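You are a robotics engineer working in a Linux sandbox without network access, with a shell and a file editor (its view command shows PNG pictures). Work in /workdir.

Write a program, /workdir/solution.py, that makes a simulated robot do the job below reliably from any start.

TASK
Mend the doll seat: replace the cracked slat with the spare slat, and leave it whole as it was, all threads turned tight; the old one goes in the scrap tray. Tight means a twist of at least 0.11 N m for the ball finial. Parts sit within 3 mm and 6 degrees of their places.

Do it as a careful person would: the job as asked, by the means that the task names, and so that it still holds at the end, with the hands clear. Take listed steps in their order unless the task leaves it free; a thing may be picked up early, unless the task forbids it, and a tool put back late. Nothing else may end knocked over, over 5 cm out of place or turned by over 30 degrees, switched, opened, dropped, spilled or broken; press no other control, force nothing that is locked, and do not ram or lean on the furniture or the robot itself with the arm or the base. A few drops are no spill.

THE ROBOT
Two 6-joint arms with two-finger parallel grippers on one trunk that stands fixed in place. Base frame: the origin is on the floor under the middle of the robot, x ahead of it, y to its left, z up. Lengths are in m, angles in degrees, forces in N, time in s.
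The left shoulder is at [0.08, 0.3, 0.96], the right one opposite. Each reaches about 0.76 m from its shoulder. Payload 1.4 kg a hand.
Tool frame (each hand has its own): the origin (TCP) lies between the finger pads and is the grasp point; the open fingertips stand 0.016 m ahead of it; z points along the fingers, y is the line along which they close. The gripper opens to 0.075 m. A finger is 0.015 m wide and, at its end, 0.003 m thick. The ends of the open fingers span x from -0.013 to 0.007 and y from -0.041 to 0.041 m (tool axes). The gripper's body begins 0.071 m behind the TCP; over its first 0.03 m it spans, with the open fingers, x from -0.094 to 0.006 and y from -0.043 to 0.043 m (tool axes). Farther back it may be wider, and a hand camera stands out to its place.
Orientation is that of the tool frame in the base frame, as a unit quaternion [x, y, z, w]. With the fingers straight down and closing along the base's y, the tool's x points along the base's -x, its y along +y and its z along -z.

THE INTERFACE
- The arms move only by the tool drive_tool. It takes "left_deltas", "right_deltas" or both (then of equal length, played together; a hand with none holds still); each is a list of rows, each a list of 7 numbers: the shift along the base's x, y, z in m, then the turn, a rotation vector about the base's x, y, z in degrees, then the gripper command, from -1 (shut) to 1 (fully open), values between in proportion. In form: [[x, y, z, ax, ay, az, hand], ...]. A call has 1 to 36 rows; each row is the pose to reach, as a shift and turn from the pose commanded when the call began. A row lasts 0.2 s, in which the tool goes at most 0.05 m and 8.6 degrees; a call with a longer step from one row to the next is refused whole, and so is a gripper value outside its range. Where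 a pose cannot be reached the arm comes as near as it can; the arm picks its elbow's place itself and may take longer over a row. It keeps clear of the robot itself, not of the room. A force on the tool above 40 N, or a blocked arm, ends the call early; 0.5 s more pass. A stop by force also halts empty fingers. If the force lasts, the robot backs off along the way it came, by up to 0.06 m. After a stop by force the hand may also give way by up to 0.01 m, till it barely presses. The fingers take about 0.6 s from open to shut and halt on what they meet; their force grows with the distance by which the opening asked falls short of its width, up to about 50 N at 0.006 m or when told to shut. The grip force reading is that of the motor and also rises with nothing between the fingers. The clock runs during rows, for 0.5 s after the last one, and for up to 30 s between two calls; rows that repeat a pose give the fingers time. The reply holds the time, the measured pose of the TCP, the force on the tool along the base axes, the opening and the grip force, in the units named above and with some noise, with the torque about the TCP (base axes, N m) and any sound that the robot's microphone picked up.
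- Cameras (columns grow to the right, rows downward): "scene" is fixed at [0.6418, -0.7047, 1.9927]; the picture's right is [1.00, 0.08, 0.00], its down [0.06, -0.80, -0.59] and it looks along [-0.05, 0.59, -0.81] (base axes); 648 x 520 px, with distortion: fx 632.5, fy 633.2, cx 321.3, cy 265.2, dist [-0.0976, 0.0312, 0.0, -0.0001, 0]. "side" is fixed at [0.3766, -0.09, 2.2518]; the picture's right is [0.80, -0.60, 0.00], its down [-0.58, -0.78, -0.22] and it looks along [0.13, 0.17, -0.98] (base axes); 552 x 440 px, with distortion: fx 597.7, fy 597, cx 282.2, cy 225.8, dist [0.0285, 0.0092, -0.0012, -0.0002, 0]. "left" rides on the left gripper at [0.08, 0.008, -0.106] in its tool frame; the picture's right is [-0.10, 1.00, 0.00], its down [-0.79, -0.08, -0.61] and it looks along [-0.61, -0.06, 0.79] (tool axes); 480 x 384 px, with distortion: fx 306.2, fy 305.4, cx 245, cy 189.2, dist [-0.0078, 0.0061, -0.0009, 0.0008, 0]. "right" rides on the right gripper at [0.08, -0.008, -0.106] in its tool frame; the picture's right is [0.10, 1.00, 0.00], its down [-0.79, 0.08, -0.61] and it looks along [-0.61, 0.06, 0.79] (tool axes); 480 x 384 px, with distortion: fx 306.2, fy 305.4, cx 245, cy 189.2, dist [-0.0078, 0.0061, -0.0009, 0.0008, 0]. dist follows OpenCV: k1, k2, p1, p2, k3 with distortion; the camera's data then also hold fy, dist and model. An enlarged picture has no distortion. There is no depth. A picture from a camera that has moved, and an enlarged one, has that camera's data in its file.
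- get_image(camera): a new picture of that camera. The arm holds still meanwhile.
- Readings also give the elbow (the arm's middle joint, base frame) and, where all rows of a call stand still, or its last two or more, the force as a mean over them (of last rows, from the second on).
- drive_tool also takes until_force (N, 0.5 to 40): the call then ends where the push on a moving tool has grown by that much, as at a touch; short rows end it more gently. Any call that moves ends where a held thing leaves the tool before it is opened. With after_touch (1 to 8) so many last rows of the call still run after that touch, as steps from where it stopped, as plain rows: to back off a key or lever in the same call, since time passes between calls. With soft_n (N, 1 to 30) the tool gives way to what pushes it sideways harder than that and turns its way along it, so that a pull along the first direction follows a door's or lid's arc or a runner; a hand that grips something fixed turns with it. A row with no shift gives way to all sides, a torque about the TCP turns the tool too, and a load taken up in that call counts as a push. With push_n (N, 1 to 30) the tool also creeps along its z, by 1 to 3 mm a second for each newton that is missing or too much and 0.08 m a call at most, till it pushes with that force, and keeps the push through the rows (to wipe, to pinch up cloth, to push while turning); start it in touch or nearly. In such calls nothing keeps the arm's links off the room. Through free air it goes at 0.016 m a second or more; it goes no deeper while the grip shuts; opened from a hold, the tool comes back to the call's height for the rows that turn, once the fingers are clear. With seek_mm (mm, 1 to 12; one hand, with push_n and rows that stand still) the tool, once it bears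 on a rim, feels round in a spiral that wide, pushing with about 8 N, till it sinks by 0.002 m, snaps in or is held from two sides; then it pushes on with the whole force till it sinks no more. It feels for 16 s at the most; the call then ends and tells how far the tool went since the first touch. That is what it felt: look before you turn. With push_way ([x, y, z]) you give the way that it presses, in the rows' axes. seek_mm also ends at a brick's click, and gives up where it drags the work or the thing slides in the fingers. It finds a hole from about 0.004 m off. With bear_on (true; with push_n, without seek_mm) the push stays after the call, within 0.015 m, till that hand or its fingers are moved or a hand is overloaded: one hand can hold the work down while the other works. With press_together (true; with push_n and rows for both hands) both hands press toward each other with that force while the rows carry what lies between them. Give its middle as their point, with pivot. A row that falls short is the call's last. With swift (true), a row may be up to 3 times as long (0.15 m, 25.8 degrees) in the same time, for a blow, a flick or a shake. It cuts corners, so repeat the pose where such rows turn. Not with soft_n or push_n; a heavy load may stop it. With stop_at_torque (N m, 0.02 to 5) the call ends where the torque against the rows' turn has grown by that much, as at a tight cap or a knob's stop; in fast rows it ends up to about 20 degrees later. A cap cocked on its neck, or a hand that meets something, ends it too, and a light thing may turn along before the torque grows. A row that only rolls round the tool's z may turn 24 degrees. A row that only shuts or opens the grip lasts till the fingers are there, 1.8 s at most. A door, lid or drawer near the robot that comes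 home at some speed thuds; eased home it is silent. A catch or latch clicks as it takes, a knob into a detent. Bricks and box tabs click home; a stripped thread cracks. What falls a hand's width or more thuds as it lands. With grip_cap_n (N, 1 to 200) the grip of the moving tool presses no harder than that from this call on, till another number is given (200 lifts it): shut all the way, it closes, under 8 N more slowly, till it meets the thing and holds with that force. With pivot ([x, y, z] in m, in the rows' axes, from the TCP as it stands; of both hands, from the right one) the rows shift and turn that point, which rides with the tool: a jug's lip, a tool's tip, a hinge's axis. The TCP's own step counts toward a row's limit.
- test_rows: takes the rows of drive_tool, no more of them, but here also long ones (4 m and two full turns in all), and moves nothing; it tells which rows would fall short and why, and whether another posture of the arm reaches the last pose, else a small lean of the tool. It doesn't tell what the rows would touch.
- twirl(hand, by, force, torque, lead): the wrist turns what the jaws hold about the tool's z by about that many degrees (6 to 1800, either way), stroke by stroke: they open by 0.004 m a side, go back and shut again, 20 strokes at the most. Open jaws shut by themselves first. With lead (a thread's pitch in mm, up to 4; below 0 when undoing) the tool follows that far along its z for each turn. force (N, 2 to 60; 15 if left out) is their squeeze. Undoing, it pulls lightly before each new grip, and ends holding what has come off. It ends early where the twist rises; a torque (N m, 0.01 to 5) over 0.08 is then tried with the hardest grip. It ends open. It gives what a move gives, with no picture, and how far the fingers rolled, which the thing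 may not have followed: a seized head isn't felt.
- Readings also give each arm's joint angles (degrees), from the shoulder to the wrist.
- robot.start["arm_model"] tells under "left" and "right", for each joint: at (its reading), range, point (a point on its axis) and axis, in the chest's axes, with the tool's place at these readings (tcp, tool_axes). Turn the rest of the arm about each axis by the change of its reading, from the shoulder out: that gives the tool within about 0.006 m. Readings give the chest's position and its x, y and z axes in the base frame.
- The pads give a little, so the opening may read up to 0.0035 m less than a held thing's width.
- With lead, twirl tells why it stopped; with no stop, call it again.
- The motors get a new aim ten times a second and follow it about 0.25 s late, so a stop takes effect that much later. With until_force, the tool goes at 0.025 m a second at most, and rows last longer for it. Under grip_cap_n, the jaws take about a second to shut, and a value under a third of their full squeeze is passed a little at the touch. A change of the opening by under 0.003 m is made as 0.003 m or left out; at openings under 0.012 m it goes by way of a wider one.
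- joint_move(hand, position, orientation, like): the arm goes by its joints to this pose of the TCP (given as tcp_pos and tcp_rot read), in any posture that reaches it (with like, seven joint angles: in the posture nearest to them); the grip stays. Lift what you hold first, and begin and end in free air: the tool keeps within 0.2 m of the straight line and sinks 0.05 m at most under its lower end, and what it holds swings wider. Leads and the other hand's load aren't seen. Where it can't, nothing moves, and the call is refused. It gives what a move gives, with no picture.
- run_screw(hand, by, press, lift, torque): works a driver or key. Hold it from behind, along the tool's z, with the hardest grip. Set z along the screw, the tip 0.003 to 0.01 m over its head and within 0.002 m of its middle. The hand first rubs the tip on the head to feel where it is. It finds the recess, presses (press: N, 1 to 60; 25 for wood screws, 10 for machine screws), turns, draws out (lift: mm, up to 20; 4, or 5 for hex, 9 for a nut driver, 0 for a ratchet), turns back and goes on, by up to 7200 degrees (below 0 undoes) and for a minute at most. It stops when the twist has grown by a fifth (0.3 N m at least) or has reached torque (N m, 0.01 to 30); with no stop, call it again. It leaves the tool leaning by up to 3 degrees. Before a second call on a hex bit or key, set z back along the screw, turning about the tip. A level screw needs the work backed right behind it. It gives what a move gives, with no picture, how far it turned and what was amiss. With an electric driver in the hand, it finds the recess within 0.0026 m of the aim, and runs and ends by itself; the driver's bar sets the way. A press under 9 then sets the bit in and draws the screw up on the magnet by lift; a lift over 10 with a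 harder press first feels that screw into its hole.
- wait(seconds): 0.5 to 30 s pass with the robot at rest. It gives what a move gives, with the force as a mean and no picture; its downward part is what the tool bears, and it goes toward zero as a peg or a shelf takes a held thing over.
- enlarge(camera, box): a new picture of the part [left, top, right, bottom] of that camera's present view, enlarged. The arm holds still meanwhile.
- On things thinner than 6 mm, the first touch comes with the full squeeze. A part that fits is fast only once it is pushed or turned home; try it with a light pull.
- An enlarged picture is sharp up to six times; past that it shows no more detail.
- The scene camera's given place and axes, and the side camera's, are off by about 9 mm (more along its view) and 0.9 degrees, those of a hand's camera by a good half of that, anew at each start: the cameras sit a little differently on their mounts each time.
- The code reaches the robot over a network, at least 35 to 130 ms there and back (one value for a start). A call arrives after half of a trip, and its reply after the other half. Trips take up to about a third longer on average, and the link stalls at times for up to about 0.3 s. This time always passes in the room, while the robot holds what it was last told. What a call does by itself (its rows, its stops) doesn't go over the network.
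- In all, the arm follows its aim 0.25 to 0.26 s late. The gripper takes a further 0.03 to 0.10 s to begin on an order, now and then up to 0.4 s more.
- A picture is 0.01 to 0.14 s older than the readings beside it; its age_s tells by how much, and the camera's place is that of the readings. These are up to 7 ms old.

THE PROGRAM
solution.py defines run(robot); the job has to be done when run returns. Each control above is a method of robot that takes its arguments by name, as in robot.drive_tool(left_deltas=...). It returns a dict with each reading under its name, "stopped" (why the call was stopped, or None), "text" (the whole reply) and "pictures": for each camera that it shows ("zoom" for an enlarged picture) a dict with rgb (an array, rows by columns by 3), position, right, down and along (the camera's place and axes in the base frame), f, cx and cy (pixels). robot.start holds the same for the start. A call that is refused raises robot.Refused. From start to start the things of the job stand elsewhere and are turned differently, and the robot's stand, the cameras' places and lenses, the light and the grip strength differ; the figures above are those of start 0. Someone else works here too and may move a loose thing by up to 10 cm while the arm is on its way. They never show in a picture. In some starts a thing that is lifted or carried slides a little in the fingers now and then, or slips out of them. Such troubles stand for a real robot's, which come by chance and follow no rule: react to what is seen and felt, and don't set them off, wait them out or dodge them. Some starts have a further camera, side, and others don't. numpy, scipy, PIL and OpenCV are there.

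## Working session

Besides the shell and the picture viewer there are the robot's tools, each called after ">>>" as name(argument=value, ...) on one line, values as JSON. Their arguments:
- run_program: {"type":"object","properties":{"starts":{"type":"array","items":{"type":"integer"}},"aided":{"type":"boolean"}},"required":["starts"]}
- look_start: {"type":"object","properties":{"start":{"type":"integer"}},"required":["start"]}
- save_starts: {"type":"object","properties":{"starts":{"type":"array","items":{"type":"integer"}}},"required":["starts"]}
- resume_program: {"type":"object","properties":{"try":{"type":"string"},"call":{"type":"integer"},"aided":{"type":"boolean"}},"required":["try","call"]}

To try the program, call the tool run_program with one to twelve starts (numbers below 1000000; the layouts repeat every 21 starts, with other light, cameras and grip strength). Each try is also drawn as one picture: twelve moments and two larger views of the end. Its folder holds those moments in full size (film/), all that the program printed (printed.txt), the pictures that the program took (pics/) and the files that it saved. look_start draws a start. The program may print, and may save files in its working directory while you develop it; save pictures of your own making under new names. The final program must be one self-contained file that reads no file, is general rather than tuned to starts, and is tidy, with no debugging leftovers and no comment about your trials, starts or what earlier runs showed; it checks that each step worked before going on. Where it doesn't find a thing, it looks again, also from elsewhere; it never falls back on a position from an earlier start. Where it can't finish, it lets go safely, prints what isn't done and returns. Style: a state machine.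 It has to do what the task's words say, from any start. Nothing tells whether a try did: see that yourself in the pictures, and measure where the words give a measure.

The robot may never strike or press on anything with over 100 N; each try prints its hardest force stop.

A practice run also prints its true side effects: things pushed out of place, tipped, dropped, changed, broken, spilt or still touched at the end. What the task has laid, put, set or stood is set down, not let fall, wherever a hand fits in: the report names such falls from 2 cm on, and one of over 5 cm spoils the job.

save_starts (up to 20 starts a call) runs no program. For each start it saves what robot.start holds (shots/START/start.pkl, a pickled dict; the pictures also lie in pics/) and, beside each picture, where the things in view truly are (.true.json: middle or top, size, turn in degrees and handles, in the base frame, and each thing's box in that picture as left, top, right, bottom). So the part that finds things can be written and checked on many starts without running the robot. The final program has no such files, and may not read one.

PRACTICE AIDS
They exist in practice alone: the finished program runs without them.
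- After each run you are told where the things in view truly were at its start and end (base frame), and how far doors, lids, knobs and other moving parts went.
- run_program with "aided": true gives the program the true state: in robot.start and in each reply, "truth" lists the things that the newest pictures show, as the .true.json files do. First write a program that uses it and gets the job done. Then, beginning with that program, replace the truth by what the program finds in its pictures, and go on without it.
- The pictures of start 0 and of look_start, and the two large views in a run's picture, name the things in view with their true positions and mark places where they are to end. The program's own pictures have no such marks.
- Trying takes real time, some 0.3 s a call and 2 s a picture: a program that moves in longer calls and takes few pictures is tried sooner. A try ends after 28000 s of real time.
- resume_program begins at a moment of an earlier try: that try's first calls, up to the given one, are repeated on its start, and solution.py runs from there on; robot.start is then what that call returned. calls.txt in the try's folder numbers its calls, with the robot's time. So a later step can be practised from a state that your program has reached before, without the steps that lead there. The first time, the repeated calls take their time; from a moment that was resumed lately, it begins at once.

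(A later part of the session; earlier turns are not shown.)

View /workdir/v/a.png

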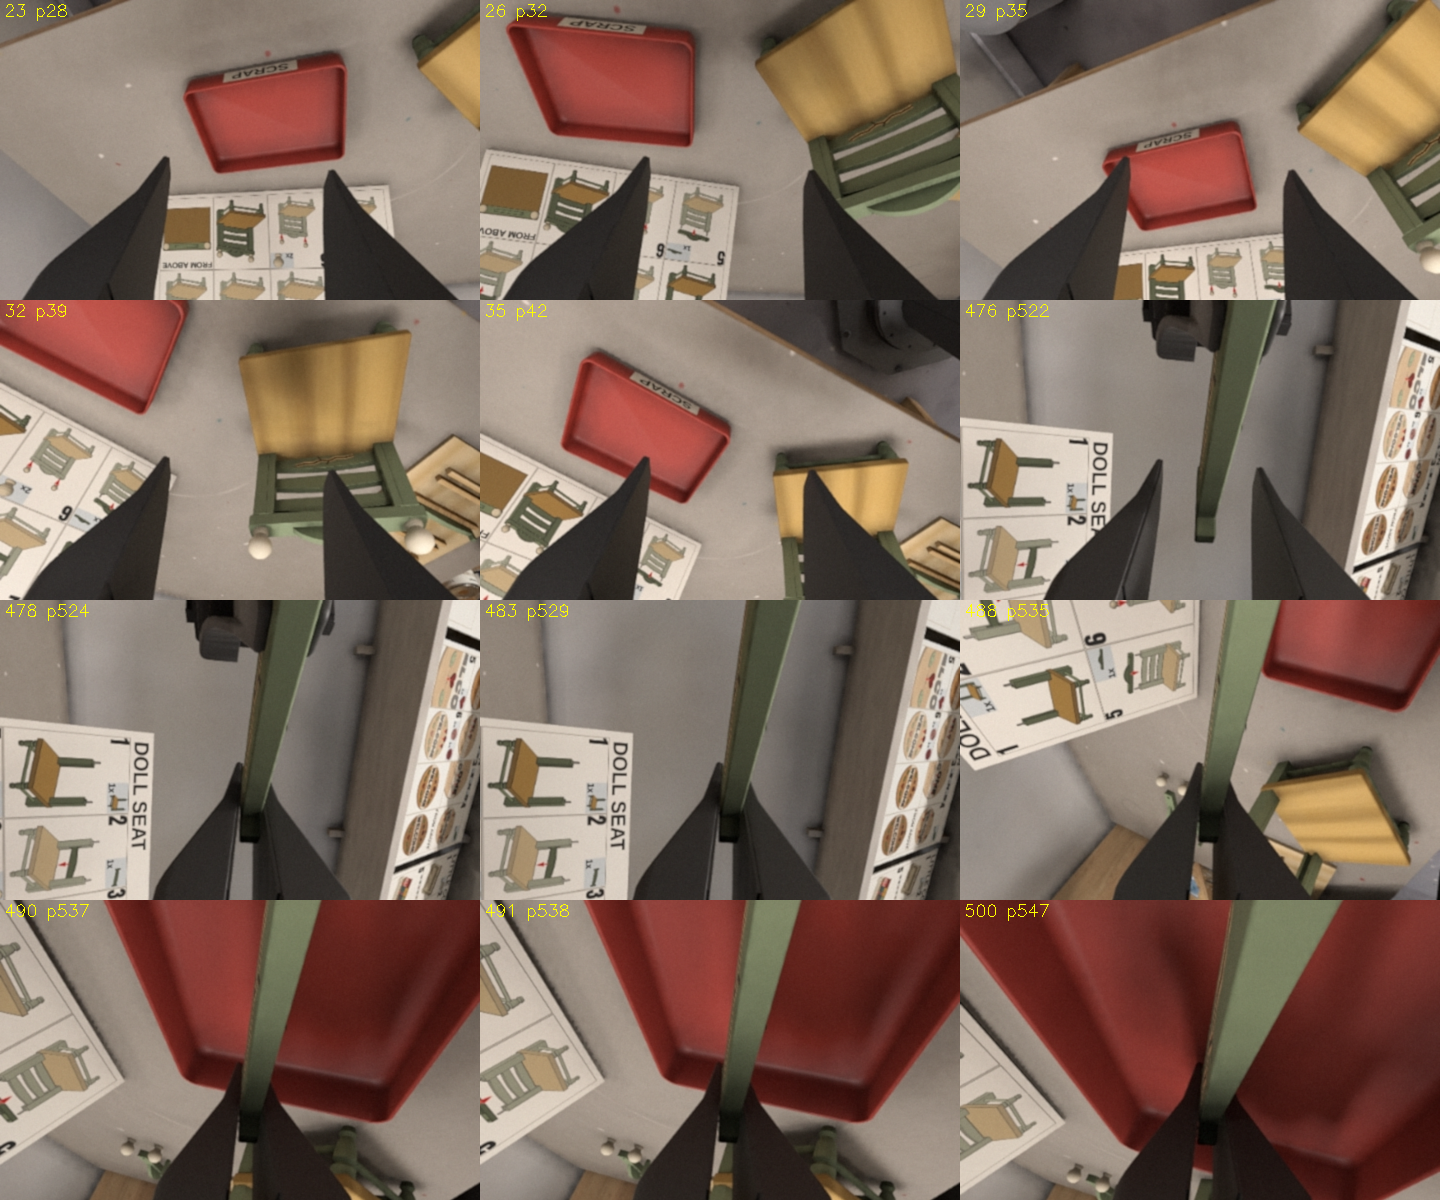

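```bash
cd /workdir/dev; sed -n 1,330p p6_work.py
```

```text
# ---------------------------------------------------------------- working with one hand

TIGHT, THREAD_RATE = 0.23, 0.013    # the twist aimed for, in N m, and its rise for each degree
HARD, GENTLE = 50, 20               # the usual grip, and the one for a thread that runs freely, in N
PRESS = 20                          # the push that keeps the seat from turning along, in N
EASY = 10                           # degrees left to the joints' limits that count as ample
MARGIN = 0.018                      # how much wider than a part the fingers open
DOWN = np.array([0.0, 0.0, -1.0])
FANNED = 0, 30, -30, 60, -60, 90, -90   # the camera's headings, from straight away from the shoulder


def azimuth(arm, position):
    out = position - arm.chain.points[0]
    return np.arctan2(out[1], out[0]) / DEG


def foot_heading(frame):
    """The way in which the foot of a finial points that has fallen over."""
    return np.arctan2(-frame[1, 2], -frame[0, 2]) / DEG


def tips(part, grip):
    """Whether the pads may tip a bar as they shut on it."""
    return part.kind is not FINIALS and abs(grip[2, 1]) > 0.1


def likely_stud(spots, depths, slant):
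    """Where a stud most likely is, by how deep its tip came into the mouth of a finial that landed at these spots."""
    x, y = np.meshgrid(np.arange(-5, 6, 0.1), np.arange(-1, 1.05, 0.1))
    cost = (x / slant - 0.4) ** 2 / 0.7 ** 2 + y ** 2 / 0.25 ** 2
    for spot, depth in zip(spots / MM, depths / MM):
        off = np.hypot(x - spot[0], y - spot[1])
        cost += np.minimum((depth - np.clip(1.2 - 0.65 * off, 0, 1)) ** 2 / 0.35 ** 2, 4) + 3 * np.exp(-4 * off ** 2)
    return np.array([x.flat[cost.argmin()], y.flat[cost.argmin()]]) * MM


class Stroke:
    """A turn of the hand about the upright through the ball between its fingers, as far as the arm can go."""

    def __init__(self, arm, ball, angle, pull):
        grasp = arm.tool
        centre = carry(grasp, carry(inverse(grasp), ball) * [1, 0, 1])
        self.arm, self.sense, self.done = arm, np.sign(angle), 0.0
        self.angles, self.path = [0.0], [arm.joints()]
        for part in np.linspace(0, 1, int(abs(angle) / 2.5) + 2)[1:]:
            axis = shift(*centre + part * (pull + [0, 0, PITCH * angle / 360])) @ turn(z=part * angle)
            angles = arm.angles_for(axis @ shift(*-centre) @ grasp, self.path[-1])
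            if arm.chain.room(angles) < 0.5:
                break
            self.angles.append(part * abs(angle))
            self.path.append(angles)
        if self.angles[-1] < abs(angle) / 4:
            raise Trouble(f"the {arm.side} arm has no room to turn")

    @property
    def finished(self):
        return abs(self.done) >= self.angles[-1]

    def advance(self, angle, force, ease=False):
        """Turn on by so many degrees at the most while pressing with this force; gives the twist felt."""
        begin = abs(self.done)
        end = min(begin + abs(angle), self.angles[-1])
        marks = np.linspace(begin, end, int((end - begin) / 7.4) + 2)
        path = np.transpose([np.interp(marks, self.angles, joint) for joint in np.transpose(self.path)])
        self.arm.bear(path, force, ease)
        self.done = self.sense * end
        return self.arm.reading("moment")[2]


class Worker:
    """What one hand can do with the parts, checked by its camera."""

    def __init__(self, arm, scene, rest):
        self.arm, self.scene, self.rest_view = arm, scene, rest
        self.focus = None

    @property
    def load(self):
        """The part in this hand, if any."""
        return next(iter(self.scene.held(self.arm)), None)

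    def has_slipped(self):
        return self.load is not None and self.arm.opening < 0.35 * self.load.width(self.load.grip)

    def look(self, *details, blur=8.0, loose=None):
        if self.has_slipped():
            raise Trouble(f"the {self.load.name} has slipped out of the fingers")
        return self.scene.look(self.arm, self.focus, details, blur, loose)

    def tool_for(self, body, goal):
        """The tool pose that takes this body, which goes with the hand, to the goal."""
        return goal @ inverse(body.world) @ self.arm.body.world

    # ---- getting about

    def leaned(self, tool, floor=0.0):
        """This pose, leaned outward till the arm reaches it and lifted till the hand and its load clear a floor."""
        arm, load = self.arm, self.load
        out = turn(z=azimuth(arm, tool[:3, 3]))
        inward = np.sign(wrap(heading(out) - heading(tool) - 180))
        hanging = [np.array([[0, 0, 0.02], [-0.095, 0, -0.055], [0.106, 0, -0.097]])]
        hanging = np.concatenate(hanging + [carry(load.local, solid.points) for solid in (load.shape if load else ())])
        for room, yaw, lean in product((3, 0), (0, 10, 25), range(0, 60, 3)):
            frame = out @ turn(y=-lean) @ inverse(out) @ turn(z=inward * yaw) @ pose(matrix=tool[:3, :3])
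            frame[:3, 3] = *tool[:2, 3], max(tool[2, 3], floor - carry(frame, hanging)[:, 2].min())
            if arm.room(frame) > room:
                return frame
        raise Trouble(f"the {arm.side} arm cannot reach {tool[:3, 3].round(3)}")

    def aloft(self, tool):
        """A pose over this one, clear of the trunk, from which the hand and its load pass over the seat."""
        out = (tool[:3, 3] - self.arm.chain.points[0]) * [1, 1, 0]
        return self.leaned(shift(*out * max(0.0, 0.23 / np.linalg.norm(out) - 1)) @ tool, SEAT_TOP + 0.025)

    def fly(self, goal):
        """Go up, and across by the joints to a pose over the goal."""
        arm = self.arm
        path = arm.plan([self.aloft(arm.tool)], 0.12)
        over = arm.angles_for(self.aloft(goal))
        count = int(np.abs(over - path[-1]).max() / (6 * DEG)) + 1
        arm.go(path + list(np.linspace(path[-1], over, count + 1)[1:]))
        arm.anchor()

    def travel(self, goal, focus):
        """Come down to a pose that follows what the camera sees of the focus."""
        self.focus = focus
        self.fly(goal())
        self.look(blur=16.0)
        self.arm.move(self.leaned(goal()), speed=0.12)
        self.look(blur=12.0)

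    def take_up(self, bearing, distance, height, yaw):
        """Go to a pose given round the shoulder."""
        self.fly(shift(*self.arm.chain.points[0][:2], height) @ turn(z=bearing) @ shift(distance) @ fingers_down(yaw))

    def rest(self):
        self.take_up(*self.rest_view)

    def tour(self, views):
        """A picture from each of these poses."""
        shots = []
        for view in views:
            self.take_up(*view)
            shots.append(self.arm.shoot())
        return shots

    def align(self, body, goal, tolerance, reach=0.0, details=(), rise=1.5 * MM):
        """Bring the hand, or the part in it, to a pose that follows what the camera sees."""
        arm, before = self.arm, np.inf
        for _ in range(14):
            miss = gap(body.world, goal())
            off, lean = np.linalg.norm(miss[:2]) + reach * abs(miss[5]), np.linalg.norm(miss[3:5]) / DEG
            note("align", mmdeg(miss))  # dev
            if off < tolerance and abs(miss[2]) < rise and lean < 2.0:
                return
            far = off > 5 * MM or abs(miss[2]) > max(rise, 4 * MM) or lean > 2.0
            stuck, before = np.abs(arm.motors() - before).max() < 0.15 * DEG, arm.motors()
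            if far and not stuck:
                arm.move(self.tool_for(body, goal()), speed=0.04)
            elif far or tilt(arm.tool) < 130:
                arm.nudge(arm.plan([self.tool_for(body, goal())], 1.0)[-1] - arm.joints())
            else:
                arm.nudge(self.wrist_step(body, miss * [1, 1, 1, 0, 0, reach > 0], abs(miss[2]) > 0.7 * rise))
            self.look(*details, blur=5.0)
        if np.linalg.norm(gap(body.world, goal())[:3]) > tolerance + rise + 3 * MM:
            raise Trouble(f"the {arm.side} hand does not get where it should")

    def swing(self, body, drop):
        """The shift to the side that sinking by this much will take back."""
        way = self.arm.jacobian(body.world[:3, 3])[:3, 1]
        return shift(*way[:2] / way[2] * drop)

    def wrist_step(self, body, miss, with_shoulder=False):
        """The change of the wrist that makes good a small miss in place and heading; the shoulder mends height."""
        rows, joints = ([0, 1, 2, 5], [1, 3, 4, 5]) if with_shoulder else ([0, 1, 5], [3, 4, 5])
        change = np.zeros(6)
        change[joints] = np.linalg.solve(self.arm.jacobian(body.world[:3, 3])[np.ix_(rows, joints)], miss[rows])
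        return change / max(1.0, np.abs(change).max() / (5 * DEG))

    # ---- choosing grips and places

    def reach(self, grip, frames):
        """Degrees left to the joints' limits where the hand holds something in these poses by this grip."""
        return min(self.arm.room(raised(frame @ grip, rise)) for frame in frames for rise in (0, 0.012))

    def suits(self, part, grip, frames):
        """Whether the hand reaches the part in these poses by this grip without touching anything else."""
        return self.reach(grip, frames) > 3 and all(
            self.scene.clearance(frame @ grip, part.width(grip) + MARGIN, ignore=[part]) > 2 * MM for frame in frames)

    def lifts(self, part, grip, frame):
        """Whether this grip takes the part off the table at this pose."""
        if self.arm.ease(frame @ grip) < 0 or not self.suits(part, grip, [frame, raised(frame, 0.03)]):
            return False
        try:
            return self.arm.permits([self.leaned(raised(frame @ grip, rise)) for rise in (0.2, 0.1, 0.05, 0)])
        except Trouble:
            return False

    def crowding(self, part, frame, grip, *bodies):
        """A rank for how near the seat these bodies come, and the hand when it takes the part in this pose."""
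        hand = hand_bodies(frame @ grip, part.width(grip) + MARGIN) + [Body(frame @ grip, FOREARM)]
        return -int(clearance([*hand, *bodies], [self.scene.seat], 0.03) / 0.0149)

    def seat_grips(self, part, home):
        """The grips that take the part between this place in the seat and the seat's top, the easy ones first."""
        frames = part.course(self.scene.seat.world @ home)
        grips = [grip for grip in part.kind.grips if self.suits(part, grip, frames)]
        return sorted(grips, key=lambda grip: -min(EASY, self.reach(grip, frames)))

    def offers(self, grip):
        """Whether the other hand can take over a bar that this one holds by its edges with this grip."""
        at_near_end, foot_to_the_right, steep = inverse(grip)[0, 3] < 0, grip[2, 1] > 0, abs(grip[0, 2]) < 0.4
        return at_near_end if self.arm.side == "left" else foot_to_the_right and steep and not at_near_end

    def table_grips(self, part, frame):
        """Grips for the part in this pose on the table: those that serve for what comes next, and makeshifts."""
        if part.kind is not FINIALS:
            if upright(frame):
                return [grip for home in part.homes for grip in self.seat_grips(part, home)], part.kind.makeshifts
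            return [[grip for grip in part.kind.edges if self.offers(grip) == good] for good in (True, False)]
        out = azimuth(self.arm, frame[:3, 3])
        if upright(frame):
            return [[ball_grip(out - heading(frame) + yaw, pitch) for pitch in pitches for yaw in FANNED]
                    for pitches in ([self.sweep(part)[0]], [0, 20, 34, 44])]
        foot, yaws = foot_heading(frame), (0, 20, -20, 40, -40, 180, 160, -160, 140, -140)
        if tilt(frame) > 150:
            foot, yaws = out, FANNED
        level = inverse(frame) @ about_ball(carry(frame, BALL), np.eye(4))
        grips = [level @ ball_grip(foot + yaw, pitch, 0.005) for pitch in (44, 36, 20, 0, -20, -35) for yaw in yaws]
        grips.sort(key=lambda grip: -round(tilt(grip)))
        end_to_end = [level @ turn(z=foot) @ shift(3.6 * MM) @ ball_grip(side * yaw, pitch, 0.006)
                      for yaw in (90, 70, 110) for pitch in (0, 15, -15, 30, -30) for side in (1, -1)]
        return grips[:9], grips[9:] + end_to_end * bool(tilt(frame) < 130)

    def home_for(self, part):
        """The place in the seat, one or the other way round, to which the hand can take the part that it holds."""
        seat, homes = self.scene.seat.world, part.homes
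        if part.kind is FINIALS:
            pitch, first, last = self.sweep(part)
            if part.grip[2, :3] @ fingers_down(0, pitch)[2, :3] < np.cos(15 * DEG):
                return None
            wound_up = part.home @ turn(z=last + 180 - heading(seat) - heading(part.grip))
            homes = [wound_up @ turn(z=-back) for back in np.arange(0, last - first - 115, 10)]
            homes.sort(key=lambda home: -min(13, self.arm.ease(seat @ home @ part.grip, 50)))
            homes += [wound_up @ turn(z=-back) for back in (0, 10, 25)]
        elif part.width(part.grip) != part.kind.width or part.grip[0, 3] * part.grip[0, 0] < 4 * MM:
            return None     # a makeshift grip, with which the camera does not see both ends
        return next((home for home in homes if self.suits(part, part.grip, part.course(seat @ home))), None)

    def places(self, part):
        """Poses in which the part in the hand could be set aside, the better ones first."""
        stand = self.scene.stand.world
        if part.kind is FINIALS:
            return self.finial_places(part.grip)
        lanes = [(x, y, 0) for y in (0.245, 0.2, 0.16) for x in (0.04, 0, 0.08)]
        if by_edges(part.grip):
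            lanes += [(x, y, 0) for y in (0.3, 0.22, 0.1) for x in (0.04, 0.2)]
            beds = [shift(*lane) @ turn(z=yaw) for lane in lanes for yaw in (0, 30)]
            beds += [shift(x, 0.06, RIDGE_TOP) @ turn(z=yaw) for x in (0, 0.035, -0.035) for yaw in (90, 65, 115)]
            return [stand @ bed @ turn(z=yaw) @ part.kind.lying @ turn(z=sense)
                    for bed, yaw, sense in product(beds, (0, 180), (0, 180))]
        lanes += [(x, y, STAND_TOP) for y in (0.127, -0.127) for x in (0, -0.02, 0.02)] + [(0.04, 0.29, 0)]
        lanes += [(x, y, STAND_TOP) for y in (0.06, 0, -0.06) for x in (0, 0.035)] + [(0.2, 0.3, 0)]
        return [stand @ shift(*lane) @ turn(z=sense) for lane in lanes for sense in (0, 180)]

    def finial_places(self, grip):
        """Where a finial stands, if need be set down a little askew; then where it lies with its foot outward."""
        aside = [(0.18, y, 0) for y in (0.19, 0.25)] + [(x, 0.31, 0) for x in (0.11, 0.04, -0.02)]
        rims = [(x, y, STAND_TOP) for x in (0.09, -0.09) for y in (0.06, 0, -0.06)]
        lanes = [(x, y, 0) for y in (0.27, 0.23, 0.19) for x in (0.11, 0.04, -0.03)]
        stand = self.scene.stand.world
        aside, rims, lanes = ([shift(*spot) @ turn(z=azimuth(self.arm, spot)) for spot in carry(stand, group)]
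                              for group in (aside, rims, lanes))

        def awkward(spot):
            distance = np.linalg.norm((spot[:3, 3] - self.arm.chain.points[0])[:2])
            to_the_end = carry(inverse(stand), spot[:3, 3])[0] - TABLE_END
            return abs(distance - 0.42) + 0.1 * self.scene.on_stand(spot) + 0.8 * max(0.0, 0.25 - to_the_end)

        spots = sorted(aside + rims, key=awkward) + lanes
        toward = turn(z=np.arctan2(grip[1, 2], grip[0, 2]) / DEG)
        stances = [np.eye(4), shift(z=2 * MM) @ toward @ turn(y=13) @ inverse(toward)] * bool(tilt(grip) > 115)
        standing = [spot @ turn(z=yaw + 180 - heading(stance @ grip)) @ stance
                    for stance in stances for spot in spots for yaw in FANNED]
        rests = [fingers_down(yaw, pitch) @ inverse(grip) for pitch in (-20, -10, 0, 10, 20, 30, 42) for yaw in FANNED]
        rests = sorted((rest for rest in rests if 72 < tilt(rest) < 158),
                       key=lambda rest: max(tilt(rest), 85) + abs(foot_heading(rest)) / 2)
        lying = [spot @ about_ball([0, 0, BALL_RADIUS], rest) for rest in rests for spot in aside + lanes]
        return [place for place in standing + lying if self.arm.ease(place @ grip) > 7]

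    def free_places(self, part):
        """The places, roomy ones first, where the hand sets down its part and takes it again by a grip that serves."""
        scene = self.scene
        others = [thing for thing in scene.things if thing.status == PARKED and thing is not scene.stand]

        def rank(place):
            return np.digitize(tilt(place), (5, 30)), self.crowding(part, place, part.grip, Body(place, part.shape))

        for place in sorted(self.places(part), key=rank):
            apart = min(clearance([Body(place, part.shape)], [other]) - 0.015 * (other in scene.finials)
                        for other in others)
            if (apart > 0.012 and self.lifts(part, part.grip, place)
                    and any(self.lifts(part, grip, place) for grip in self.table_grips(part, place)[0])):
                yield place

    def work_place(self):
        """Where the seat should stand for the work: where it is, unless the arm hardly gets over it there."""
        scene, seat = self.scene, self.scene.seat.world
        middle = shift(*carry(seat, SEAT_MIDDLE))
        inward = turn(z=azimuth(self.arm, seat[:3, 3]))[:3, 0]

        def ease(place):
            if clearance([Body(place, FRAME)], [scene.stand, scene.tray]) < 0.015 and place is not seat:
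                return -90.0
            return min(EASY, *(max(self.reach(grip, part.course(place @ part.home)) for grip in part.kind.grips[:4])
                               for part in (scene.rail, scene.slats[0])))

        steps = [(0.02, 0), (0.02, 10), (0.03, 18), (0.06, 18), (0.1, 18)]
        return max([seat] + [shift(*-way * inward) @ middle @ turn(z=yaw) @ inverse(middle) @ seat
                             for way, angle in steps for yaw in (angle, -angle)], key=ease)

    # ---- taking and setting down

    def examine(self, finial):
        """Look at a finial from close by and from several sides to see where it has come to rest, and how."""
        arm, scene, shots = self.arm, self.scene, []
        frame = about_ball(carry(finial.world, BALL), turn(z=azimuth(arm, finial.world[:3, 3])))
```

```bash
cd /workdir/dev; sed -n 330,490p p6_work.py
```

```text
        frame = about_ball(carry(finial.world, BALL), turn(z=azimuth(arm, finial.world[:3, 3])))
        arm.set_opening(FULL_OPENING)
        for yaw in (-45, 45, 0):
            hovers = (ball_grip(yaw, pitch, -distance) for distance in (0.04, 0.09, 0.2) for pitch in (0, 15, 30, 44))
            hovers = (hover for hover in hovers if scene.clearance(frame @ hover, FULL_OPENING) > 0.015)
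            hover = next((hover for hover in hovers if self.lifts(finial, hover, frame)), None)
            if hover is not None:
                self.fly(frame @ hover)
                arm.move(frame @ hover, speed=0.12)
                shots.append(arm.shoot())
        if not shots:
            raise Trouble(f"the {finial.name} is out of reach")
        scene.lose(finial)
        dumpviews(arm, shots)  # dev
        if not scene.find_part(finial, shots):
            raise Missing(finial)
        tr(arm.link, "finial")  # dev
        finial.unsure = False

    def close_on(self, part, grip):
        """Grip the part where it is."""
        arm, attitude = self.arm, part.world
        rolls = part.kind is FINIALS and not upright(attitude)

        def goal():
            return (about_ball(carry(part.world, BALL), attitude) if rolls else part.world) @ grip

        arm.set_opening(part.width(grip) + MARGIN)
        self.travel(lambda: raised(goal(), 0.03), part.landmark)
        self.align(arm.body, lambda: self.leaned(raised(goal(), 0.025)), 3 * MM, rise=8 * MM)
        arm.move(goal(), speed=0.05)
        self.look()
        if rolls:
            self.align(arm.body, goal, 2.0 * MM, rise=2.5 * MM)
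        else:
            self.align(arm.body, goal, 1.0 * MM, 0.03)
        if by_edges(grip) and not rolls:
            arm.sink(9 * MM)
        self.clasp(part, grip)
        if by_edges(grip) or not tips(part, grip):
            self.look()

    def clasp(self, part, grip, force=HARD):
        if abs(self.arm.close(force) - part.width(grip) + 1.5 * MM) > 3.5 * MM:
            raise Missing(part, "between the fingers")

    def take(self, part, grip):
        self.close_on(part, grip)
        self.hold(part)
        if tips(part, grip):
            self.square_up(part, grip)

    def hold(self, part):
        part.hang(HELD, self.arm.body, GRIPPED)

    def square_up(self, bar, grip):
        """Note that the pads have turned the bar flat against them and drawn it to their middle."""
        across = bar.local[:3, :3] @ np.round(grip[:3, 1])
        flat = pose(matrix=rotation(np.cross(across, [0, 1, 0]))) @ bar.local
        bar.place(shift(y=-carry(flat @ grip, TIPS)[1]) @ flat, self.arm.body, GRIPPED)

    def measure(self, part):
        """Look closely at how the part lies in the fingers; gives the fit."""
        self.hold(part)
        fit = self.look(*self.details(part), loose=None if part.kind is FINIALS else part)
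        self.hold(part)
        return fit

    @staticmethod
    def details(part):
        if part.kind is FINIALS:
            return [(part, (0, 0, 0.004), 4)]
        return [(part, (end * part.kind.reach, 0, 0.008), 3) for end in (-1, 1)]

    def glide(self, part, home, height, rocking):
        """Move an engaged part straight up or down to this height on the seat; rocking works it past a pinch."""
        seat, now = self.scene.seat.world, self.scene.on_seat(part)[2, 3]
        heights = np.linspace(now, height, int(abs(height - now) / 0.003) * rocking + 2)[1:]
        leans = [turn(*carry(turn(z=90 * count), [1.8, 0, 0])) for count in range(len(heights) - 1)] + [np.eye(4)]
        goals = [seat @ raised(home, level - home[2, 3]) @ lean for level, lean in zip(heights, leans)]
        self.arm.move(*[self.tool_for(part, goal) for goal in goals], speed=0.007 if rocking else 0.03)

    def draw_out(self, part):
        """Lift the part in the hand straight off the seat; if the seat comes along, go back and rock the part."""
        scene, arm, jams = self.scene, self.arm, 0
        home = max(part.homes, key=lambda frame: frame[:3, 0] @ scene.on_seat(part)[:3, 0])
        if part.kind is FINIALS:
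            home = part.home @ turn(z=heading(scene.on_seat(part)))
        while (height := scene.on_seat(part)[2, 3]) < STUD_TOP + 3 * MM:
            step = min(0.025 if jams else 0.035, STUD_TOP + 10 * MM - height)
            before = arm.tool, arm.error, arm.offset, scene.seat.local
            self.glide(part, home, height + step, jams > 0)
            try:
                rise = scene.apart(part, self.look(blur=12.0))[2, 3] - height
            except Missing:
                rise = 0.0
            note("out", round(rise * 1e3, 1), mmdeg(gap(home, scene.on_seat(part)))); tr(arm.link, part.name[-4:], "frame")  # dev
            if rise < 0.75 * step - 4 * MM:
                tool, arm.error, arm.offset, scene.seat.local = before
                arm.move(tool, speed=0.03)
                self.look(blur=12.0)
                self.measure(part)
                jams += 1
                if jams > 3:
                    raise Trouble(f"the {part.name} does not come out")

    def lift(self):
        """Lift the part in the hand off the table."""
        self.arm.move(self.leaned(raised(self.arm.tool, 0.03)), speed=0.04)
        fit = self.measure(self.load)
        if self.load.kind is FINIALS:
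            self.scene.orient(self.load, fit)

    def set_down(self, part, place):
        """Put the part in the hand at this place and let go of it."""
        arm, stand = self.arm, self.scene.stand
        local = inverse(stand.world) @ place
        drop, tolerance = (0.007, 2.5 * MM) if self.scene.on_stand(place) else (0.02, 7 * MM)

        def poised():
            to_go = min(part.world[2, 3] - place[2, 3], drop + 2 * MM)
            return self.swing(part, to_go) @ stand.world @ raised(local, drop)

        self.travel(lambda: self.tool_for(part, stand.world @ raised(local, 0.03)), stand)
        self.measure(part)
        arm.move(self.tool_for(part, poised()), speed=0.03)
        self.look()
        self.align(part, poised, tolerance, part.kind.reach, rise=12 * MM)
        arm.touch_down()
        self.look()
        note("down", mmdeg(gap(stand.world @ local, part.world))); tr(arm.link, part.name[-4:])  # dev
        if part.world[2, 3] - place[2, 3] > 0.022:
            raise Trouble(f"something is in the way of the {part.name}")
        arm.believe(raised(arm.tool, place[2, 3] - part.world[2, 3]), arm.joints())
        arm.body.place(arm.tool)
        self.let_go(part, self.scene.put_aside)

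    def let_go(self, part, settle):
        """Open, rise off the part and see that it stays."""
        arm = self.arm
        arm.set_opening(arm.opening + MARGIN + 1.5 * MM)
        settle(part)
        self.focus = part.landmark
        arm.move(self.leaned(raised(arm.tool, 0.03)), speed=0.06)
        if not part.unsure:
            self.look()

    def lower_and_open(self, part):
        """Put the part down beside the stand, or in the tray, by touch alone."""
        arm, scene = self.arm, self.scene
        spot = carry(scene.stand.world, [0, 0.2, 0]) if arm.side == "left" else scene.tray.world[:3, 3]
        above = pose(spot, (turn(z=azimuth(arm, spot) + 180 - heading(arm.tool)) @ arm.tool)[:3, :3])
        self.fly(above)
        arm.move(self.leaned(above, TABLE + 0.045), speed=0.05)
        arm.touch_down(0.08)
        arm.set_opening(arm.opening + MARGIN)
        scene.lose(part)

    def lay_in_tray(self, slat):
        """Set the slat in the hand down in the tray, whichever way up it is held."""
        arm, scene, tray = self.arm, self.scene, self.scene.tray
```

```bash
cd /workdir/dev; sed -n 1,310p p7_job.py
```

```text
# ---------------------------------------------------------------- the job

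# Where the hands look from: bearing and distance from the shoulder, height, heading of the camera.
LEFT_VIEWS = [(40, 0.34, 0.98, 0), (38, 0.33, 1.02, -95), (20, 0.28, 1.03, -55), (-20, 0.27, 1.03, 0),
              (-15, 0.30, 1.02, 95), (20, 0.36, 1.02, 110)]
MORE_LEFT_VIEWS = [(35, 0.42, 1.03, 60), (30, 0.50, 1.05, -70), (5, 0.42, 1.05, 10), (-20, 0.50, 1.05, 80),
                   (-35, 0.38, 1.03, -20), (-30, 0.33, 1.0, -130)]
RIGHT_VIEWS = [(12, 0.42, 1.0, 10), (30, 0.42, 1.0, 10), (20, 0.36, 1.0, 0), (35, 0.42, 1.0, 30), (15, 0.38, 1.0, 50)]
MORE_RIGHT_VIEWS = [(5, 0.42, 1.05, -10), (40, 0.48, 1.05, 70), (45, 0.48, 1.05, -20)]
LEFT_REST, RIGHT_REST = (40, 0.34, 1.0, 0), (0, 0.3, 1.0, 0)
MOST_FAILURES, MOST_VISITS = 6, 12


def pick(options, choice):
    """One of the first few options, another for each new attempt; None if there are none."""
    options = list(islice(options, choice + 1))
    return options[choice % len(options)] if options else None


class Job:
    """The state machine: what is known of the parts decides which state comes next."""

    def __init__(self, robot):
        self.link = Link(robot)
        left, right = Arm(self.link, "left"), Arm(self.link, "right")
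        self.scene = Scene([left, right])
        self.left, self.right = Worker(left, self.scene, LEFT_REST), Worker(right, self.scene, RIGHT_REST)
        self.cracked = self.seat_place = None
        self.upset = self.inspected = False
        self.failures, self.visits, self.attempt = Counter(), Counter(), 0

    def run(self):
        while (step := self.next_step()) and self.failures[step] < MOST_FAILURES and self.visits[step] < MOST_VISITS:
            if stop_here(self, step): return  # dev
            self.perform(step)
        if step:
            self.give_up()
        left_over = self.left_over()
        print("Not done: " + "; ".join(left_over) if left_over else "Done: the seat is mended.")

    def perform(self, step):
        """Go through one state; trouble in it leads to recover, and then to another attempt."""
        state, *arguments = step
        self.attempt = self.failures[step]
        self.scene.leeway = 6 * MM * self.attempt
        self.visits[step] += 1
        try:
            state(*arguments)
            del self.failures[step]
        except (Trouble, ValueError) as trouble:
            print(f"{state.__name__}: {trouble}")
            log("TROUBLE", NOW[0], state.__name__, repr(trouble)[:150], [f.name for f in traceback.extract_tb(trouble.__traceback__)][1:])  # dev
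            self.failures[step] += 1
            self.upset = True
            if isinstance(trouble, Missing) and trouble.thing.status != HELD:
                self.scene.lose(trouble.thing)

    def next_step(self):
        """The state that is due, with the part that it is about; None once all is done."""
        scene = self.scene
        if self.upset:
            return self.recover,
        if scene.lost:
            return self.search, scene.lost[0]
        if self.cracked is None:
            return self.find_crack,
        for worker in (self.left, self.right):
            if worker.load:
                return self.state_for_load(worker), worker.load
        if scene.work_place is None:
            return self.draw_near,
        for bar in (*scene.slats, scene.rail):
            fallen = bar.status == PARKED and not upright(bar.world)
            if fallen and not scene.spare.at_home and not self.failures[self.fetch, bar]:
                return self.fetch, bar
        if self.cracked.status != SCRAPPED:
            for part in [*self.in_the_way(), self.cracked]:
                if part.status == SEATED:
                    return self.remove, part
            return self.fetch, self.cracked
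        if to_do := self.to_do():
            part, seated = to_do[0], [other for other in self.order() if other.status == SEATED]
            if part.kind is FINIALS:
                return self.tighten if part in seated else self.fetch, part
            return (self.remove, seated[-1]) if seated and seated[-1] in to_do else (self.fetch, part)
        if self.displaced():
            return self.put_back,
        return None if self.inspected else (self.inspect,)

    def state_for_load(self, worker):
        """What is to be done with the part in this hand."""
        part = worker.load
        if worker is self.right:
            return self.scrap if part is self.cracked else self.hand_over
        if part.kind is not FINIALS and by_edges(part.grip):
            return self.hand_over if worker.offers(part.grip) else self.park
        if part is self.cracked:
            return self.hand_over
        due = self.cracked.status == SCRAPPED and part is self.to_do()[0]
        return self.fit if due and worker.home_for(part) is not None else self.park

    def order(self):
        """The parts of the mended seat in the order in which they go in."""
        scene = self.scene
        slats = [scene.spare if slat is self.cracked else slat for slat in scene.slats]
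        return [*slats, scene.rail, *scene.finials[::-1]]

    def to_do(self):
        """The same, from the first that is not yet in its place."""
        return list(dropwhile(lambda part: part.at_home and part.tight, self.order()))

    def in_the_way(self):
        """The parts that must come off before the cracked slat, in that order."""
        scene = self.scene
        return [*scene.finials, scene.rail, *scene.slats[:scene.slats.index(self.cracked):-1]]

    def displaced(self):
        """Whether the seat stands well off the place where it was found."""
        miss = gap(self.scene.seat.world @ shift(*SEAT_MIDDLE), self.seat_place @ shift(*SEAT_MIDDLE))
        return np.linalg.norm(miss[:2]) > 0.028 or abs(miss[5]) > 16 * DEG

    def left_over(self):
        """What is not done, in words."""
        if self.cracked is None:
            return ["the cracked slat has not been found, so the seat is as it was"]
        parts = [part for part in self.scene.parts if part is not self.cracked]
        return (["the cracked slat is not in the scrap tray"] * (self.cracked.status != SCRAPPED)
                + [f"the {part.name} is not in its place" for part in parts if not part.at_home]
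                + [f"the {part.name} is not tight" for part in parts if not part.tight]
                + ["the seat is not back where it stood"] * bool(self.displaced()))

    # ---- states

    def search(self, _):
        """Look over the table with both hands for whatever has no known place; from more sides on a new attempt."""
        scene, first = self.scene, self.seat_place is None
        more = self.attempt > 0 or not first
        left = self.left.tour(LEFT_VIEWS + MORE_LEFT_VIEWS * more)
        self.left.rest()
        right = self.right.tour(RIGHT_VIEWS + MORE_RIGHT_VIEWS * (self.attempt > 0))
        self.right.rest()
        dumpshots(self, left + right)  # dev
        for shots in (left, right):
            if first and not shots[0].arm.calibrated:
                shots[0].arm.calibrate(shots)
        seat_lost = not scene.seat.known
        for thing, shots in ((scene.stand, left), (scene.seat, left), (scene.tray, right)):
            if not thing.known and not scene.find(thing, shots if first and not more else left + right):
                raise Missing(thing)
        if scene.stand.world[:2, 1] @ (scene.stand.world[:2, 3] - self.left.arm.chain.points[0][:2]) < 0:
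            scene.stand.place(scene.stand.local @ turn(z=180), sigma=scene.stand.sigma)
        if first:
            for blur in (20.0, 10.0):
                scene.adjust(left + right, blur)
            scene.finials.sort(key=lambda part: np.linalg.norm(part.world[:3, 3] - self.left.arm.chain.points[0]))
            self.seat_place = scene.seat.world
            scene.spare.place(scene.stand.world)
            scene.spare.last_seen, scene.spare.stray = scene.stand.world[:2, 3], 0.16
        elif seat_lost:
            scene.work_place = None
        for part in scene.lost:
            if not scene.find_part(part, left + right):
                raise Missing(part)
            if np.linalg.norm(part.world[:2, 3] - part.last_seen) > 0.03:   # a new place: the best grip comes first
                del self.failures[self.fetch, part]

    def find_crack(self):
        """See which slat has a line across its face."""
        scene = self.scene
        view = self.left.face_seat(self.attempt).views[-1]
        scores = [blemish(view, slat) for slat in scene.slats]
        note("crack", np.array(scores))  # dev
        if max(scores) < (3 - 0.4 * self.attempt) * sorted(scores)[-2]:
            raise Trouble("no slat is plainly cracked")
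        self.cracked = scene.slats[int(np.argmax(scores))]
        self.cracked.name, scene.spare.home = "cracked slat", self.cracked.home

    def draw_near(self):
        """Bring the seat within easy reach."""
        scene = self.scene
        place = self.left.work_place()
        if scene.rail.at_home and not np.allclose(place, scene.seat.world):
            self.left.slide_seat(place)
        scene.work_place = scene.seat.world

    def remove(self, part):
        """Take a part off the seat."""
        if part.kind is FINIALS:
            self.left.unscrew(part)
        else:
            grip = pick(self.left.seat_grips(part, part.home), self.attempt)
            if grip is None:
                raise Trouble(f"the {part.name} is out of reach")
            self.left.take(part, grip)
        self.left.draw_out(part)

    def park(self, part):
        """Set the part in the left hand aside."""
        place = pick(self.left.free_places(part), 3 * self.attempt)
        if place is None:
            raise Trouble(f"there is no room for the {part.name}")
        note("place", mmdeg(gap(np.eye(4), inverse(self.scene.stand.world) @ place)))  # dev
        self.left.set_down(part, place)

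    def fetch(self, part):
        """Pick a part up from the table, by a grip that serves for the next step if there is one."""
        if part.unsure:
            self.left.examine(part)
        left, right, frame = self.left, self.right, part.world

        def choices(worker):
            roomy_first = partial(sorted, key=partial(worker.crowding, part, frame))
            return [[(worker, grip) for grip in roomy_first(grips)] for grips in worker.table_grips(part, frame)]

        options = sum(choices(left), [])
        if part.kind is not FINIALS and not upright(frame):
            good, makeshift = choices(right)
            options = good + makeshift * (part is self.cracked) + options
        elif part is self.cracked:
            options = [*product([right], part.kind.grips), *options]
        option = pick((option for option in options if option[0].lifts(part, option[1], frame)), self.attempt)
        if option is None:
            raise Trouble(f"the {part.name} is out of reach")
        worker, grip = option
        note("fetch by", worker.arm.side, mmdeg(gap(fingers_down(), grip)))  # dev
        if worker is right:
            left.rest()
        worker.take(part, grip)
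        worker.lift()

    def fit(self, part):
        """Put the part in the left hand into the seat."""
        home = self.left.home_for(part)
        if part.kind is FINIALS:
            self.left.perch(part, home)
            self.left.start_thread(part)
        else:
            self.left.enter(part, home)
            self.left.slide_home(part, home)
            self.scene.gauge(part, self.left.face_seat(self.attempt))

    def tighten(self, finial):
        self.left.screw(finial)

    def hand_over(self, part):
        """Pass a slat or the rail, held flat between the shoulders, to the other hand."""
        giver, taker = (self.left, self.right) if self.left.load else (self.right, self.left)
        giver.focus = part
        giver.fly(self.meeting(part, giver, taker)[0] @ part.grip)
        giver.measure(part)
        taker.take_over(part, self.meeting(part, giver, taker)[1])
        giver.withdraw()
        taker.measure(part)
        taker.arm.forget(1.0)

    def meeting(self, part, giver, taker):
        """A pose of the part, over the table if that can be, and a grip on it for the hand that takes it."""
        if taker is self.right:
            edges = [grip @ shift(0.007, 0, 0.011) for grip in part.kind.edges[:16] if taker.offers(grip)]
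            grips = part.kind.under + edges + [grip @ turn(y=-12) for grip in edges[:2]]
        else:
            grips = taker.table_grips(part, np.eye(4))[0] + part.kind.grips
        hand = hand_bodies(part.grip, part.width(part.grip) + 2 * MARGIN)
        grips = [grip for grip in grips if grip[0, 0] * part.grip[0, 0] > 0
                 and clearance(hand_bodies(grip, part.width(grip) + 2 * MARGIN), hand) > 6 * MM]
        corners = self.scene.seat.world[:2, 3], self.scene.tray.world[:2, 3], (0.4, 0)
        spots = np.array([(0.35, 0.35, 0.3), (0.2, 0.35, 0.45), (0.15, 0.2, 0.65), (0, 0, 1)]) @ corners
        slants = product((0, 20, 35), (0, 15, -15)) if by_edges(part.grip) else [(0, 0)]
        frames = [shift(*spot, 1.1) @ turn(z=yaw) @ turn(y=-pitch) @ turn(x=roll)
                  for (pitch, roll), spot, yaw in product(slants, spots, (0, 15, -15))]

        def squared(grip):
            """The part turned so that both cameras look ahead along it, and each hand comes from its own side."""
            sense = turn(z=180 * (grip[0, 0] > 0))
            leftward = (sense @ (grip - part.grip))[:3, 2] * (1 if taker is self.right else -1)
            return turn(x=-np.arctan2(leftward[2], leftward[1]) / DEG) @ sense

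        def ease(option, bend=35):
            frame, grip = option
            tools = (giver.arm, frame @ part.grip), (taker.arm, frame @ grip)
            if min(tilt(tool) for _, tool in tools) < 70:
                return -90.0
            return min(EASY, *(arm.ease(tool @ shift(z=-back), bend) for arm, tool in tools for back in (0, 0.08)))

        options = [(frame @ squared(grip), grip) for grip in grips for frame in frames]
        best = pick((option for option in options if ease(option, 55) >= EASY), 2 * self.attempt)
        best = best or max(options, key=ease, default=None)
        if best is None or ease(best) < 3:
            raise Trouble(f"the hands find no way to pass the {part.name}")
        return best

    def scrap(self, slat):
        """Set the cracked slat down in the tray."""
        self.right.lay_in_tray(slat)
        self.right.rest()

    def put_back(self):
        """Slide the seat back to where it was found."""
        self.left.slide_seat(self.seat_place)

    def inspect(self):
        """See that every part is down in its place, and take the hands clear."""
        for part in self.order():
            part.place(part.home, part.parent, spread(1, 1, 3, 1, 1, 1))
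        fit = self.left.face_seat(self.attempt)
        note("inspect", [(part.name[:6], *fit.support(part), float(mmdeg(gap(part.home, part.local))[2])) for part in self.order()])  # dev
        for part in self.order():
            found, expected = fit.support(part)
```

```bash
cd /workdir/dev; sed -n 105,350p p5_scene.py
```

```text
class Missing(Trouble):
    """A thing is not where it was."""

    def __init__(self, thing, where="to be seen"):
        super().__init__(f"the {thing.name} is not {where}")
        self.thing = thing


class Thing(Body):
    """Something that stands on the table."""

    def __init__(self, name, shape, local, sigma=None):
        super().__init__(local, shape, sigma=sigma)
        self.name, self.status, self.known = name, PARKED, False
        self.last_seen, self.stray = np.zeros(2), np.inf

    def may_be_at(self, points):
        """Whether the thing, while it is lost, can have got to these points."""
        return np.linalg.norm(points[..., :2] - self.last_seen, axis=-1) < self.stray


class Part(Thing):
    """A piece that comes off the seat."""

    def __init__(self, name, kind, home):
        super().__init__(name, kind.shape, home)
        self.kind, self.home = kind, home
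        self.undone, self.tight = 0.0, True
        self.unsure = False     # whether it takes a close look to tell how it lies

    @property
    def homes(self):
        """Its place in the seat, one and the other way round."""
        return self.home, self.home @ turn(z=180)

    @property
    def lodgings(self):
        """The poses in the seat, level or askew, in which it may come to rest when it is let go."""
        if self.kind is FINIALS:
            return [raised(self.home, rise) for rise in (THREAD, THREAD / 3)]
        rises = np.arange(0, self.kind.entry - self.home[2, 3] + 4 * MM, 11.4 * MM)
        return [raised(self.home, (one + other) / 2) @ turn(y=(one - other) / (2 * self.kind.reach) / DEG)
                for one, other in product(rises, rises) if abs(one - other) < 0.036]

    @property
    def at_home(self):
        return self.status == SEATED and abs(self.local[2, 3] - self.home[2, 3]) < 3 * MM

    @property
    def landmark(self):
        """What has to show in a picture for the part's place to be sure."""
        return self.parent if self.status == SEATED else self

    @property
    def grip(self):
        """The tool's pose on the part while it is held."""
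        return inverse(self.local)

    def width(self, grip):
        if by_edges(grip):
            return self.kind.girth
        by_crest = self.kind is RAILS and tilt(grip) > 90 and carry(grip, TIPS)[2] > self.kind.girth
        return SLATS.width if by_crest else self.kind.width

    def course(self, home):
        """The two ends of its way in or out, given the lower one."""
        return [home, raised(home, STUD_TOP - self.home[2, 3])]

    def hang(self, status, parent, sigma):
        """Leave the part where it is, but let it go with another body from now on."""
        self.status, self.known = status, True
        self.place(self.world if parent is None else inverse(parent.world) @ self.world, parent, sigma)


class Scene:
    """Where everything is, kept up to date from the hands' cameras."""

    def __init__(self, arms):
        self.arms = arms
        self.seat = Thing("seat", FRAME, on_table(0, 0), spread(3, 3, 0.1, 0.1, 0.1, 2))
        self.stand = Thing("slat stand", STAND, on_table(0, 0), spread(1, 1, 0.1, 0.1, 0.1, 0.5))
        self.tray = Thing("scrap tray", TRAY, on_table(0, 0), spread(3, 3, 0.1, 0.1, 0.1, 1.5))
        self.slats = [Part(f"{name} slat", SLATS, shift(z=PLATE_TOP + 0.034 * level))
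                      for level, name in enumerate(("lowest", "middle", "top"))]
        self.rail = Part("top rail", RAILS, shift(z=POST_TOP))
        self.finials = [Part(f"{name} finial", FINIALS, shift(x, 0, 0.180))
                        for name, x in (("right", -0.072), ("left", 0.072))]
        for part in (*self.slats, self.rail, *self.finials):
            self.put_home(part)
        self.spare = Part("spare slat", SLATS, self.slats[0].home)
        self.parts = [*self.slats, self.rail, *self.finials, self.spare]
        self.work_place = None
        self.leeway = 0.0       # how much of the generous room that is kept round the forearm may be given up

    @property
    def things(self):
        """Everything whose place is known, but for what has been scrapped."""
        return [thing for thing in (self.seat, self.stand, self.tray, *self.parts)
                if thing.known and getattr(thing.parent, "known", True) and thing.status != SCRAPPED]

    @property
    def lost(self):
        return [thing for thing in (self.stand, self.seat, self.tray, *self.parts) if not thing.known]

    def group(self, root):
        return [root] + [part for part in self.parts if part.parent is root]

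    def held(self, arm):
        return [part for part in self.parts if part.parent is arm.body]

    def on_seat(self, part):
        return inverse(self.seat.world) @ part.world

    def engaged(self, part):
        """Whether the part is in its grooves or on its studs."""
        frame = self.on_seat(part)
        inline = np.linalg.norm(frame[:2, 3] - part.home[:2, 3]) < 0.02 and upright(frame)
        return inline and -5 * MM < frame[2, 3] - part.home[2, 3] and frame[2, 3] < STUD_TOP + 3 * MM

    def put_home(self, part, height=None):
        """Note that the part is in the seat: in its place, or at this height over it."""
        part.status, part.known = SEATED, True
        local = part.home if height is None else raised(part.home, height - part.home[2, 3])
        rise = 2.0 if part.kind is FINIALS else 0.5
        part.place(local, self.seat, spread(0.3, 0.3, rise, 0.3, 0.3, 0.3))

    def on_stand(self, frame):
        x, y = carry(inverse(self.stand.world), frame[:3, 3])[:2]
        return abs(x) < 0.11 and abs(y) < 0.14

    def put_aside(self, part):
        """Note that the part stands or lies where it is."""
        frame, on_stand = part.world, self.on_stand(part.world)
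        level = on_table(*frame[:2, 3], heading(frame)) @ shift(z=STAND_TOP * on_stand)
        stands = upright(frame) and abs(frame[2, 3] - level[2, 3]) < 0.012
        if stands:
            part.place(level)
        part.hang(PARKED, self.stand if on_stand else None, STANDING if stands else LYING)
        part.unsure = part.kind is FINIALS and not stands

    def lose(self, thing):
        """Note that the thing has to be looked for: near its last place, and farther afield each time."""
        if not thing.known:
            thing.stray += 0.07
            return
        for arm in self.arms:
            arm.body.place(arm.tool)
        if thing in self.parts:
            thing.hang(PARKED, None, LYING)
        thing.known, thing.last_seen, thing.stray = False, thing.world[:2, 3], 0.2

    def clearance(self, tool, opening, load=(), ignore=()):
        """The gap that the hand at this pose, with its (part, grip) load, leaves to everything else."""
        pieces = hand_bodies(tool, opening)
        lowest = min(carry(piece.world, solid.points)[:, 2].min() for piece in pieces for solid in piece.shape)
        skipped = [part for part, _ in load] + list(ignore)
        pieces += [Body(inverse(grip), part.shape, pieces[0]) for part, grip in load]
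        others = [thing for thing in self.things if thing not in skipped] + [Body(self.stand.world, OFF_TABLE)]
        return min(0.04 if lowest > TABLE - 2 * MM else lowest - TABLE,
                   clearance(pieces, [Body(np.eye(4), TRUNK), *others]),
                   clearance([Body(tool, FOREARM)], others) + self.leeway)

    # ---- keeping track

    @staticmethod
    def best_fit(trials, bodies, target, enough=2.0, rate=None, lead=0.0):
        """Run trials, each of which sets up and gives a fit, and keep the one that suits the target best.

        The first one starts with a lead over the others."""
        before, best = [(body, body.local) for body in bodies], None
        for trial in trials:
            for body, local in before:
                body.local = local
            fit = trial()
            found, expected = fit.support(*target)
            score = rate(found, expected) if rate else fit.score(target) + 0.3 * fit.score()
            if best is None or score > best[0]:
                best = score + lead * (best is None), fit, found, expected, [body.local for body in bodies]
            if found >= enough * expected and best[1] is fit:
                break
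        for body, local in zip(bodies, best[4]):
            body.local = local
        return best[1:4]

    def look(self, arm, target, details=(), blur=8.0, loose=None):
        """Fit the hand and the things to a new picture, and to enlargements round (body, point, zoom) details.

        A loose part is one that may have swivelled between the pads."""
        shot, things, hand = arm.shoot(), self.things, arm.body
        for other in self.arms:
            other.body.sigma = None
        edge_on = target.status == HELD     # a bar that is held out shows where it is, but hardly how it is turned
        hand.place(arm.tool, sigma=spread(5, 5, 5, 0.1, 0.1, 0.1) if edge_on else arm.uncertainty())
        for thing in things:
            if thing.status == PARKED:
                thing.expected = thing.local
        views, bodies = [shot.view(hand)], things + [hand]
        for other in self.arms:
            views[0].screens += [] if other is arm else hand_bodies(other.tool, other.opening)
        before = [body.local for body in bodies]

        def trial(x, y, width):
            hand.local = hand.expected @ shift(x, y)
            return Fit(views, things, width)

        def swivel(gripped, angle):
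            loose.place(shift(z=0.008) @ turn(y=angle) @ shift(z=-0.008) @ gripped, hand, SLIDING)
            return Fit(views, things, 5.0)

        starts = [(0, 0, blur), (0, 0, 4.0), (0, 0, 24.0)]
        starts += [(0.012 * x, 0.012 * y, 10.0) for x, y in ((0, 1), (0, -1), (1, 0), (-1, 0))]
        fit, found, expected = self.best_fit([partial(trial, *start) for start in starts], bodies,
                                             self.group(target), 0.75)
        if expected >= 12 and found < 0.45 * expected and fit.score(self.group(target)) < 5:
            show(fit, self, arm)  # dev
            for body, local in zip(bodies, before):
                body.local = local
            raise Missing(target)
        if loose:
            swivels = [partial(swivel, loose.local, angle) for angle in (0, 6, -6, 12, -12, 20, -20)]
            self.best_fit(swivels, bodies, [loose], lead=1.5)
            loose.expected = loose.local
        if details:
            boxes = [views[0].box(carry(body.world, point), zoom) for body, point, zoom in details]
            fit = Fit(views + [arm.shoot(box).view(hand) for box in boxes], things, 5.0)
        arm.believe(hand.world, shot.angles)
        if target is self.seat:
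            self.recentre(arm, shot.angles)
        show(fit, self, arm)  # dev
        return fit

    def orient(self, finial, fit):
        """If the held finial does not suit these pictures, find which way it points."""
        found, expected = fit.support(finial)
        if found >= 0.65 * expected:
            return
        hand, gripped = finial.parent, finial.local

        def trial(rest):
            finial.place(about_ball(carry(gripped, BALL), gripped @ rest), hand, spread(3, 3, 3, 10, 10, 1))
            return Fit(fit.views, [finial], 9.0)

        hand.sigma = None
        _, best, out_of = self.best_fit([partial(trial, rest) for rest in directions(30)], [finial], [finial])
        note("orient", found, expected, best, out_of, mmdeg(gap(gripped, finial.local)))  # dev
```

>>> save_starts(starts=[113])

```text
shots/113: start.pkl, pics/000_scene.true.json, pics/000_right.true.json, pics/000_left.true.json, pics/000_side.true.json
```

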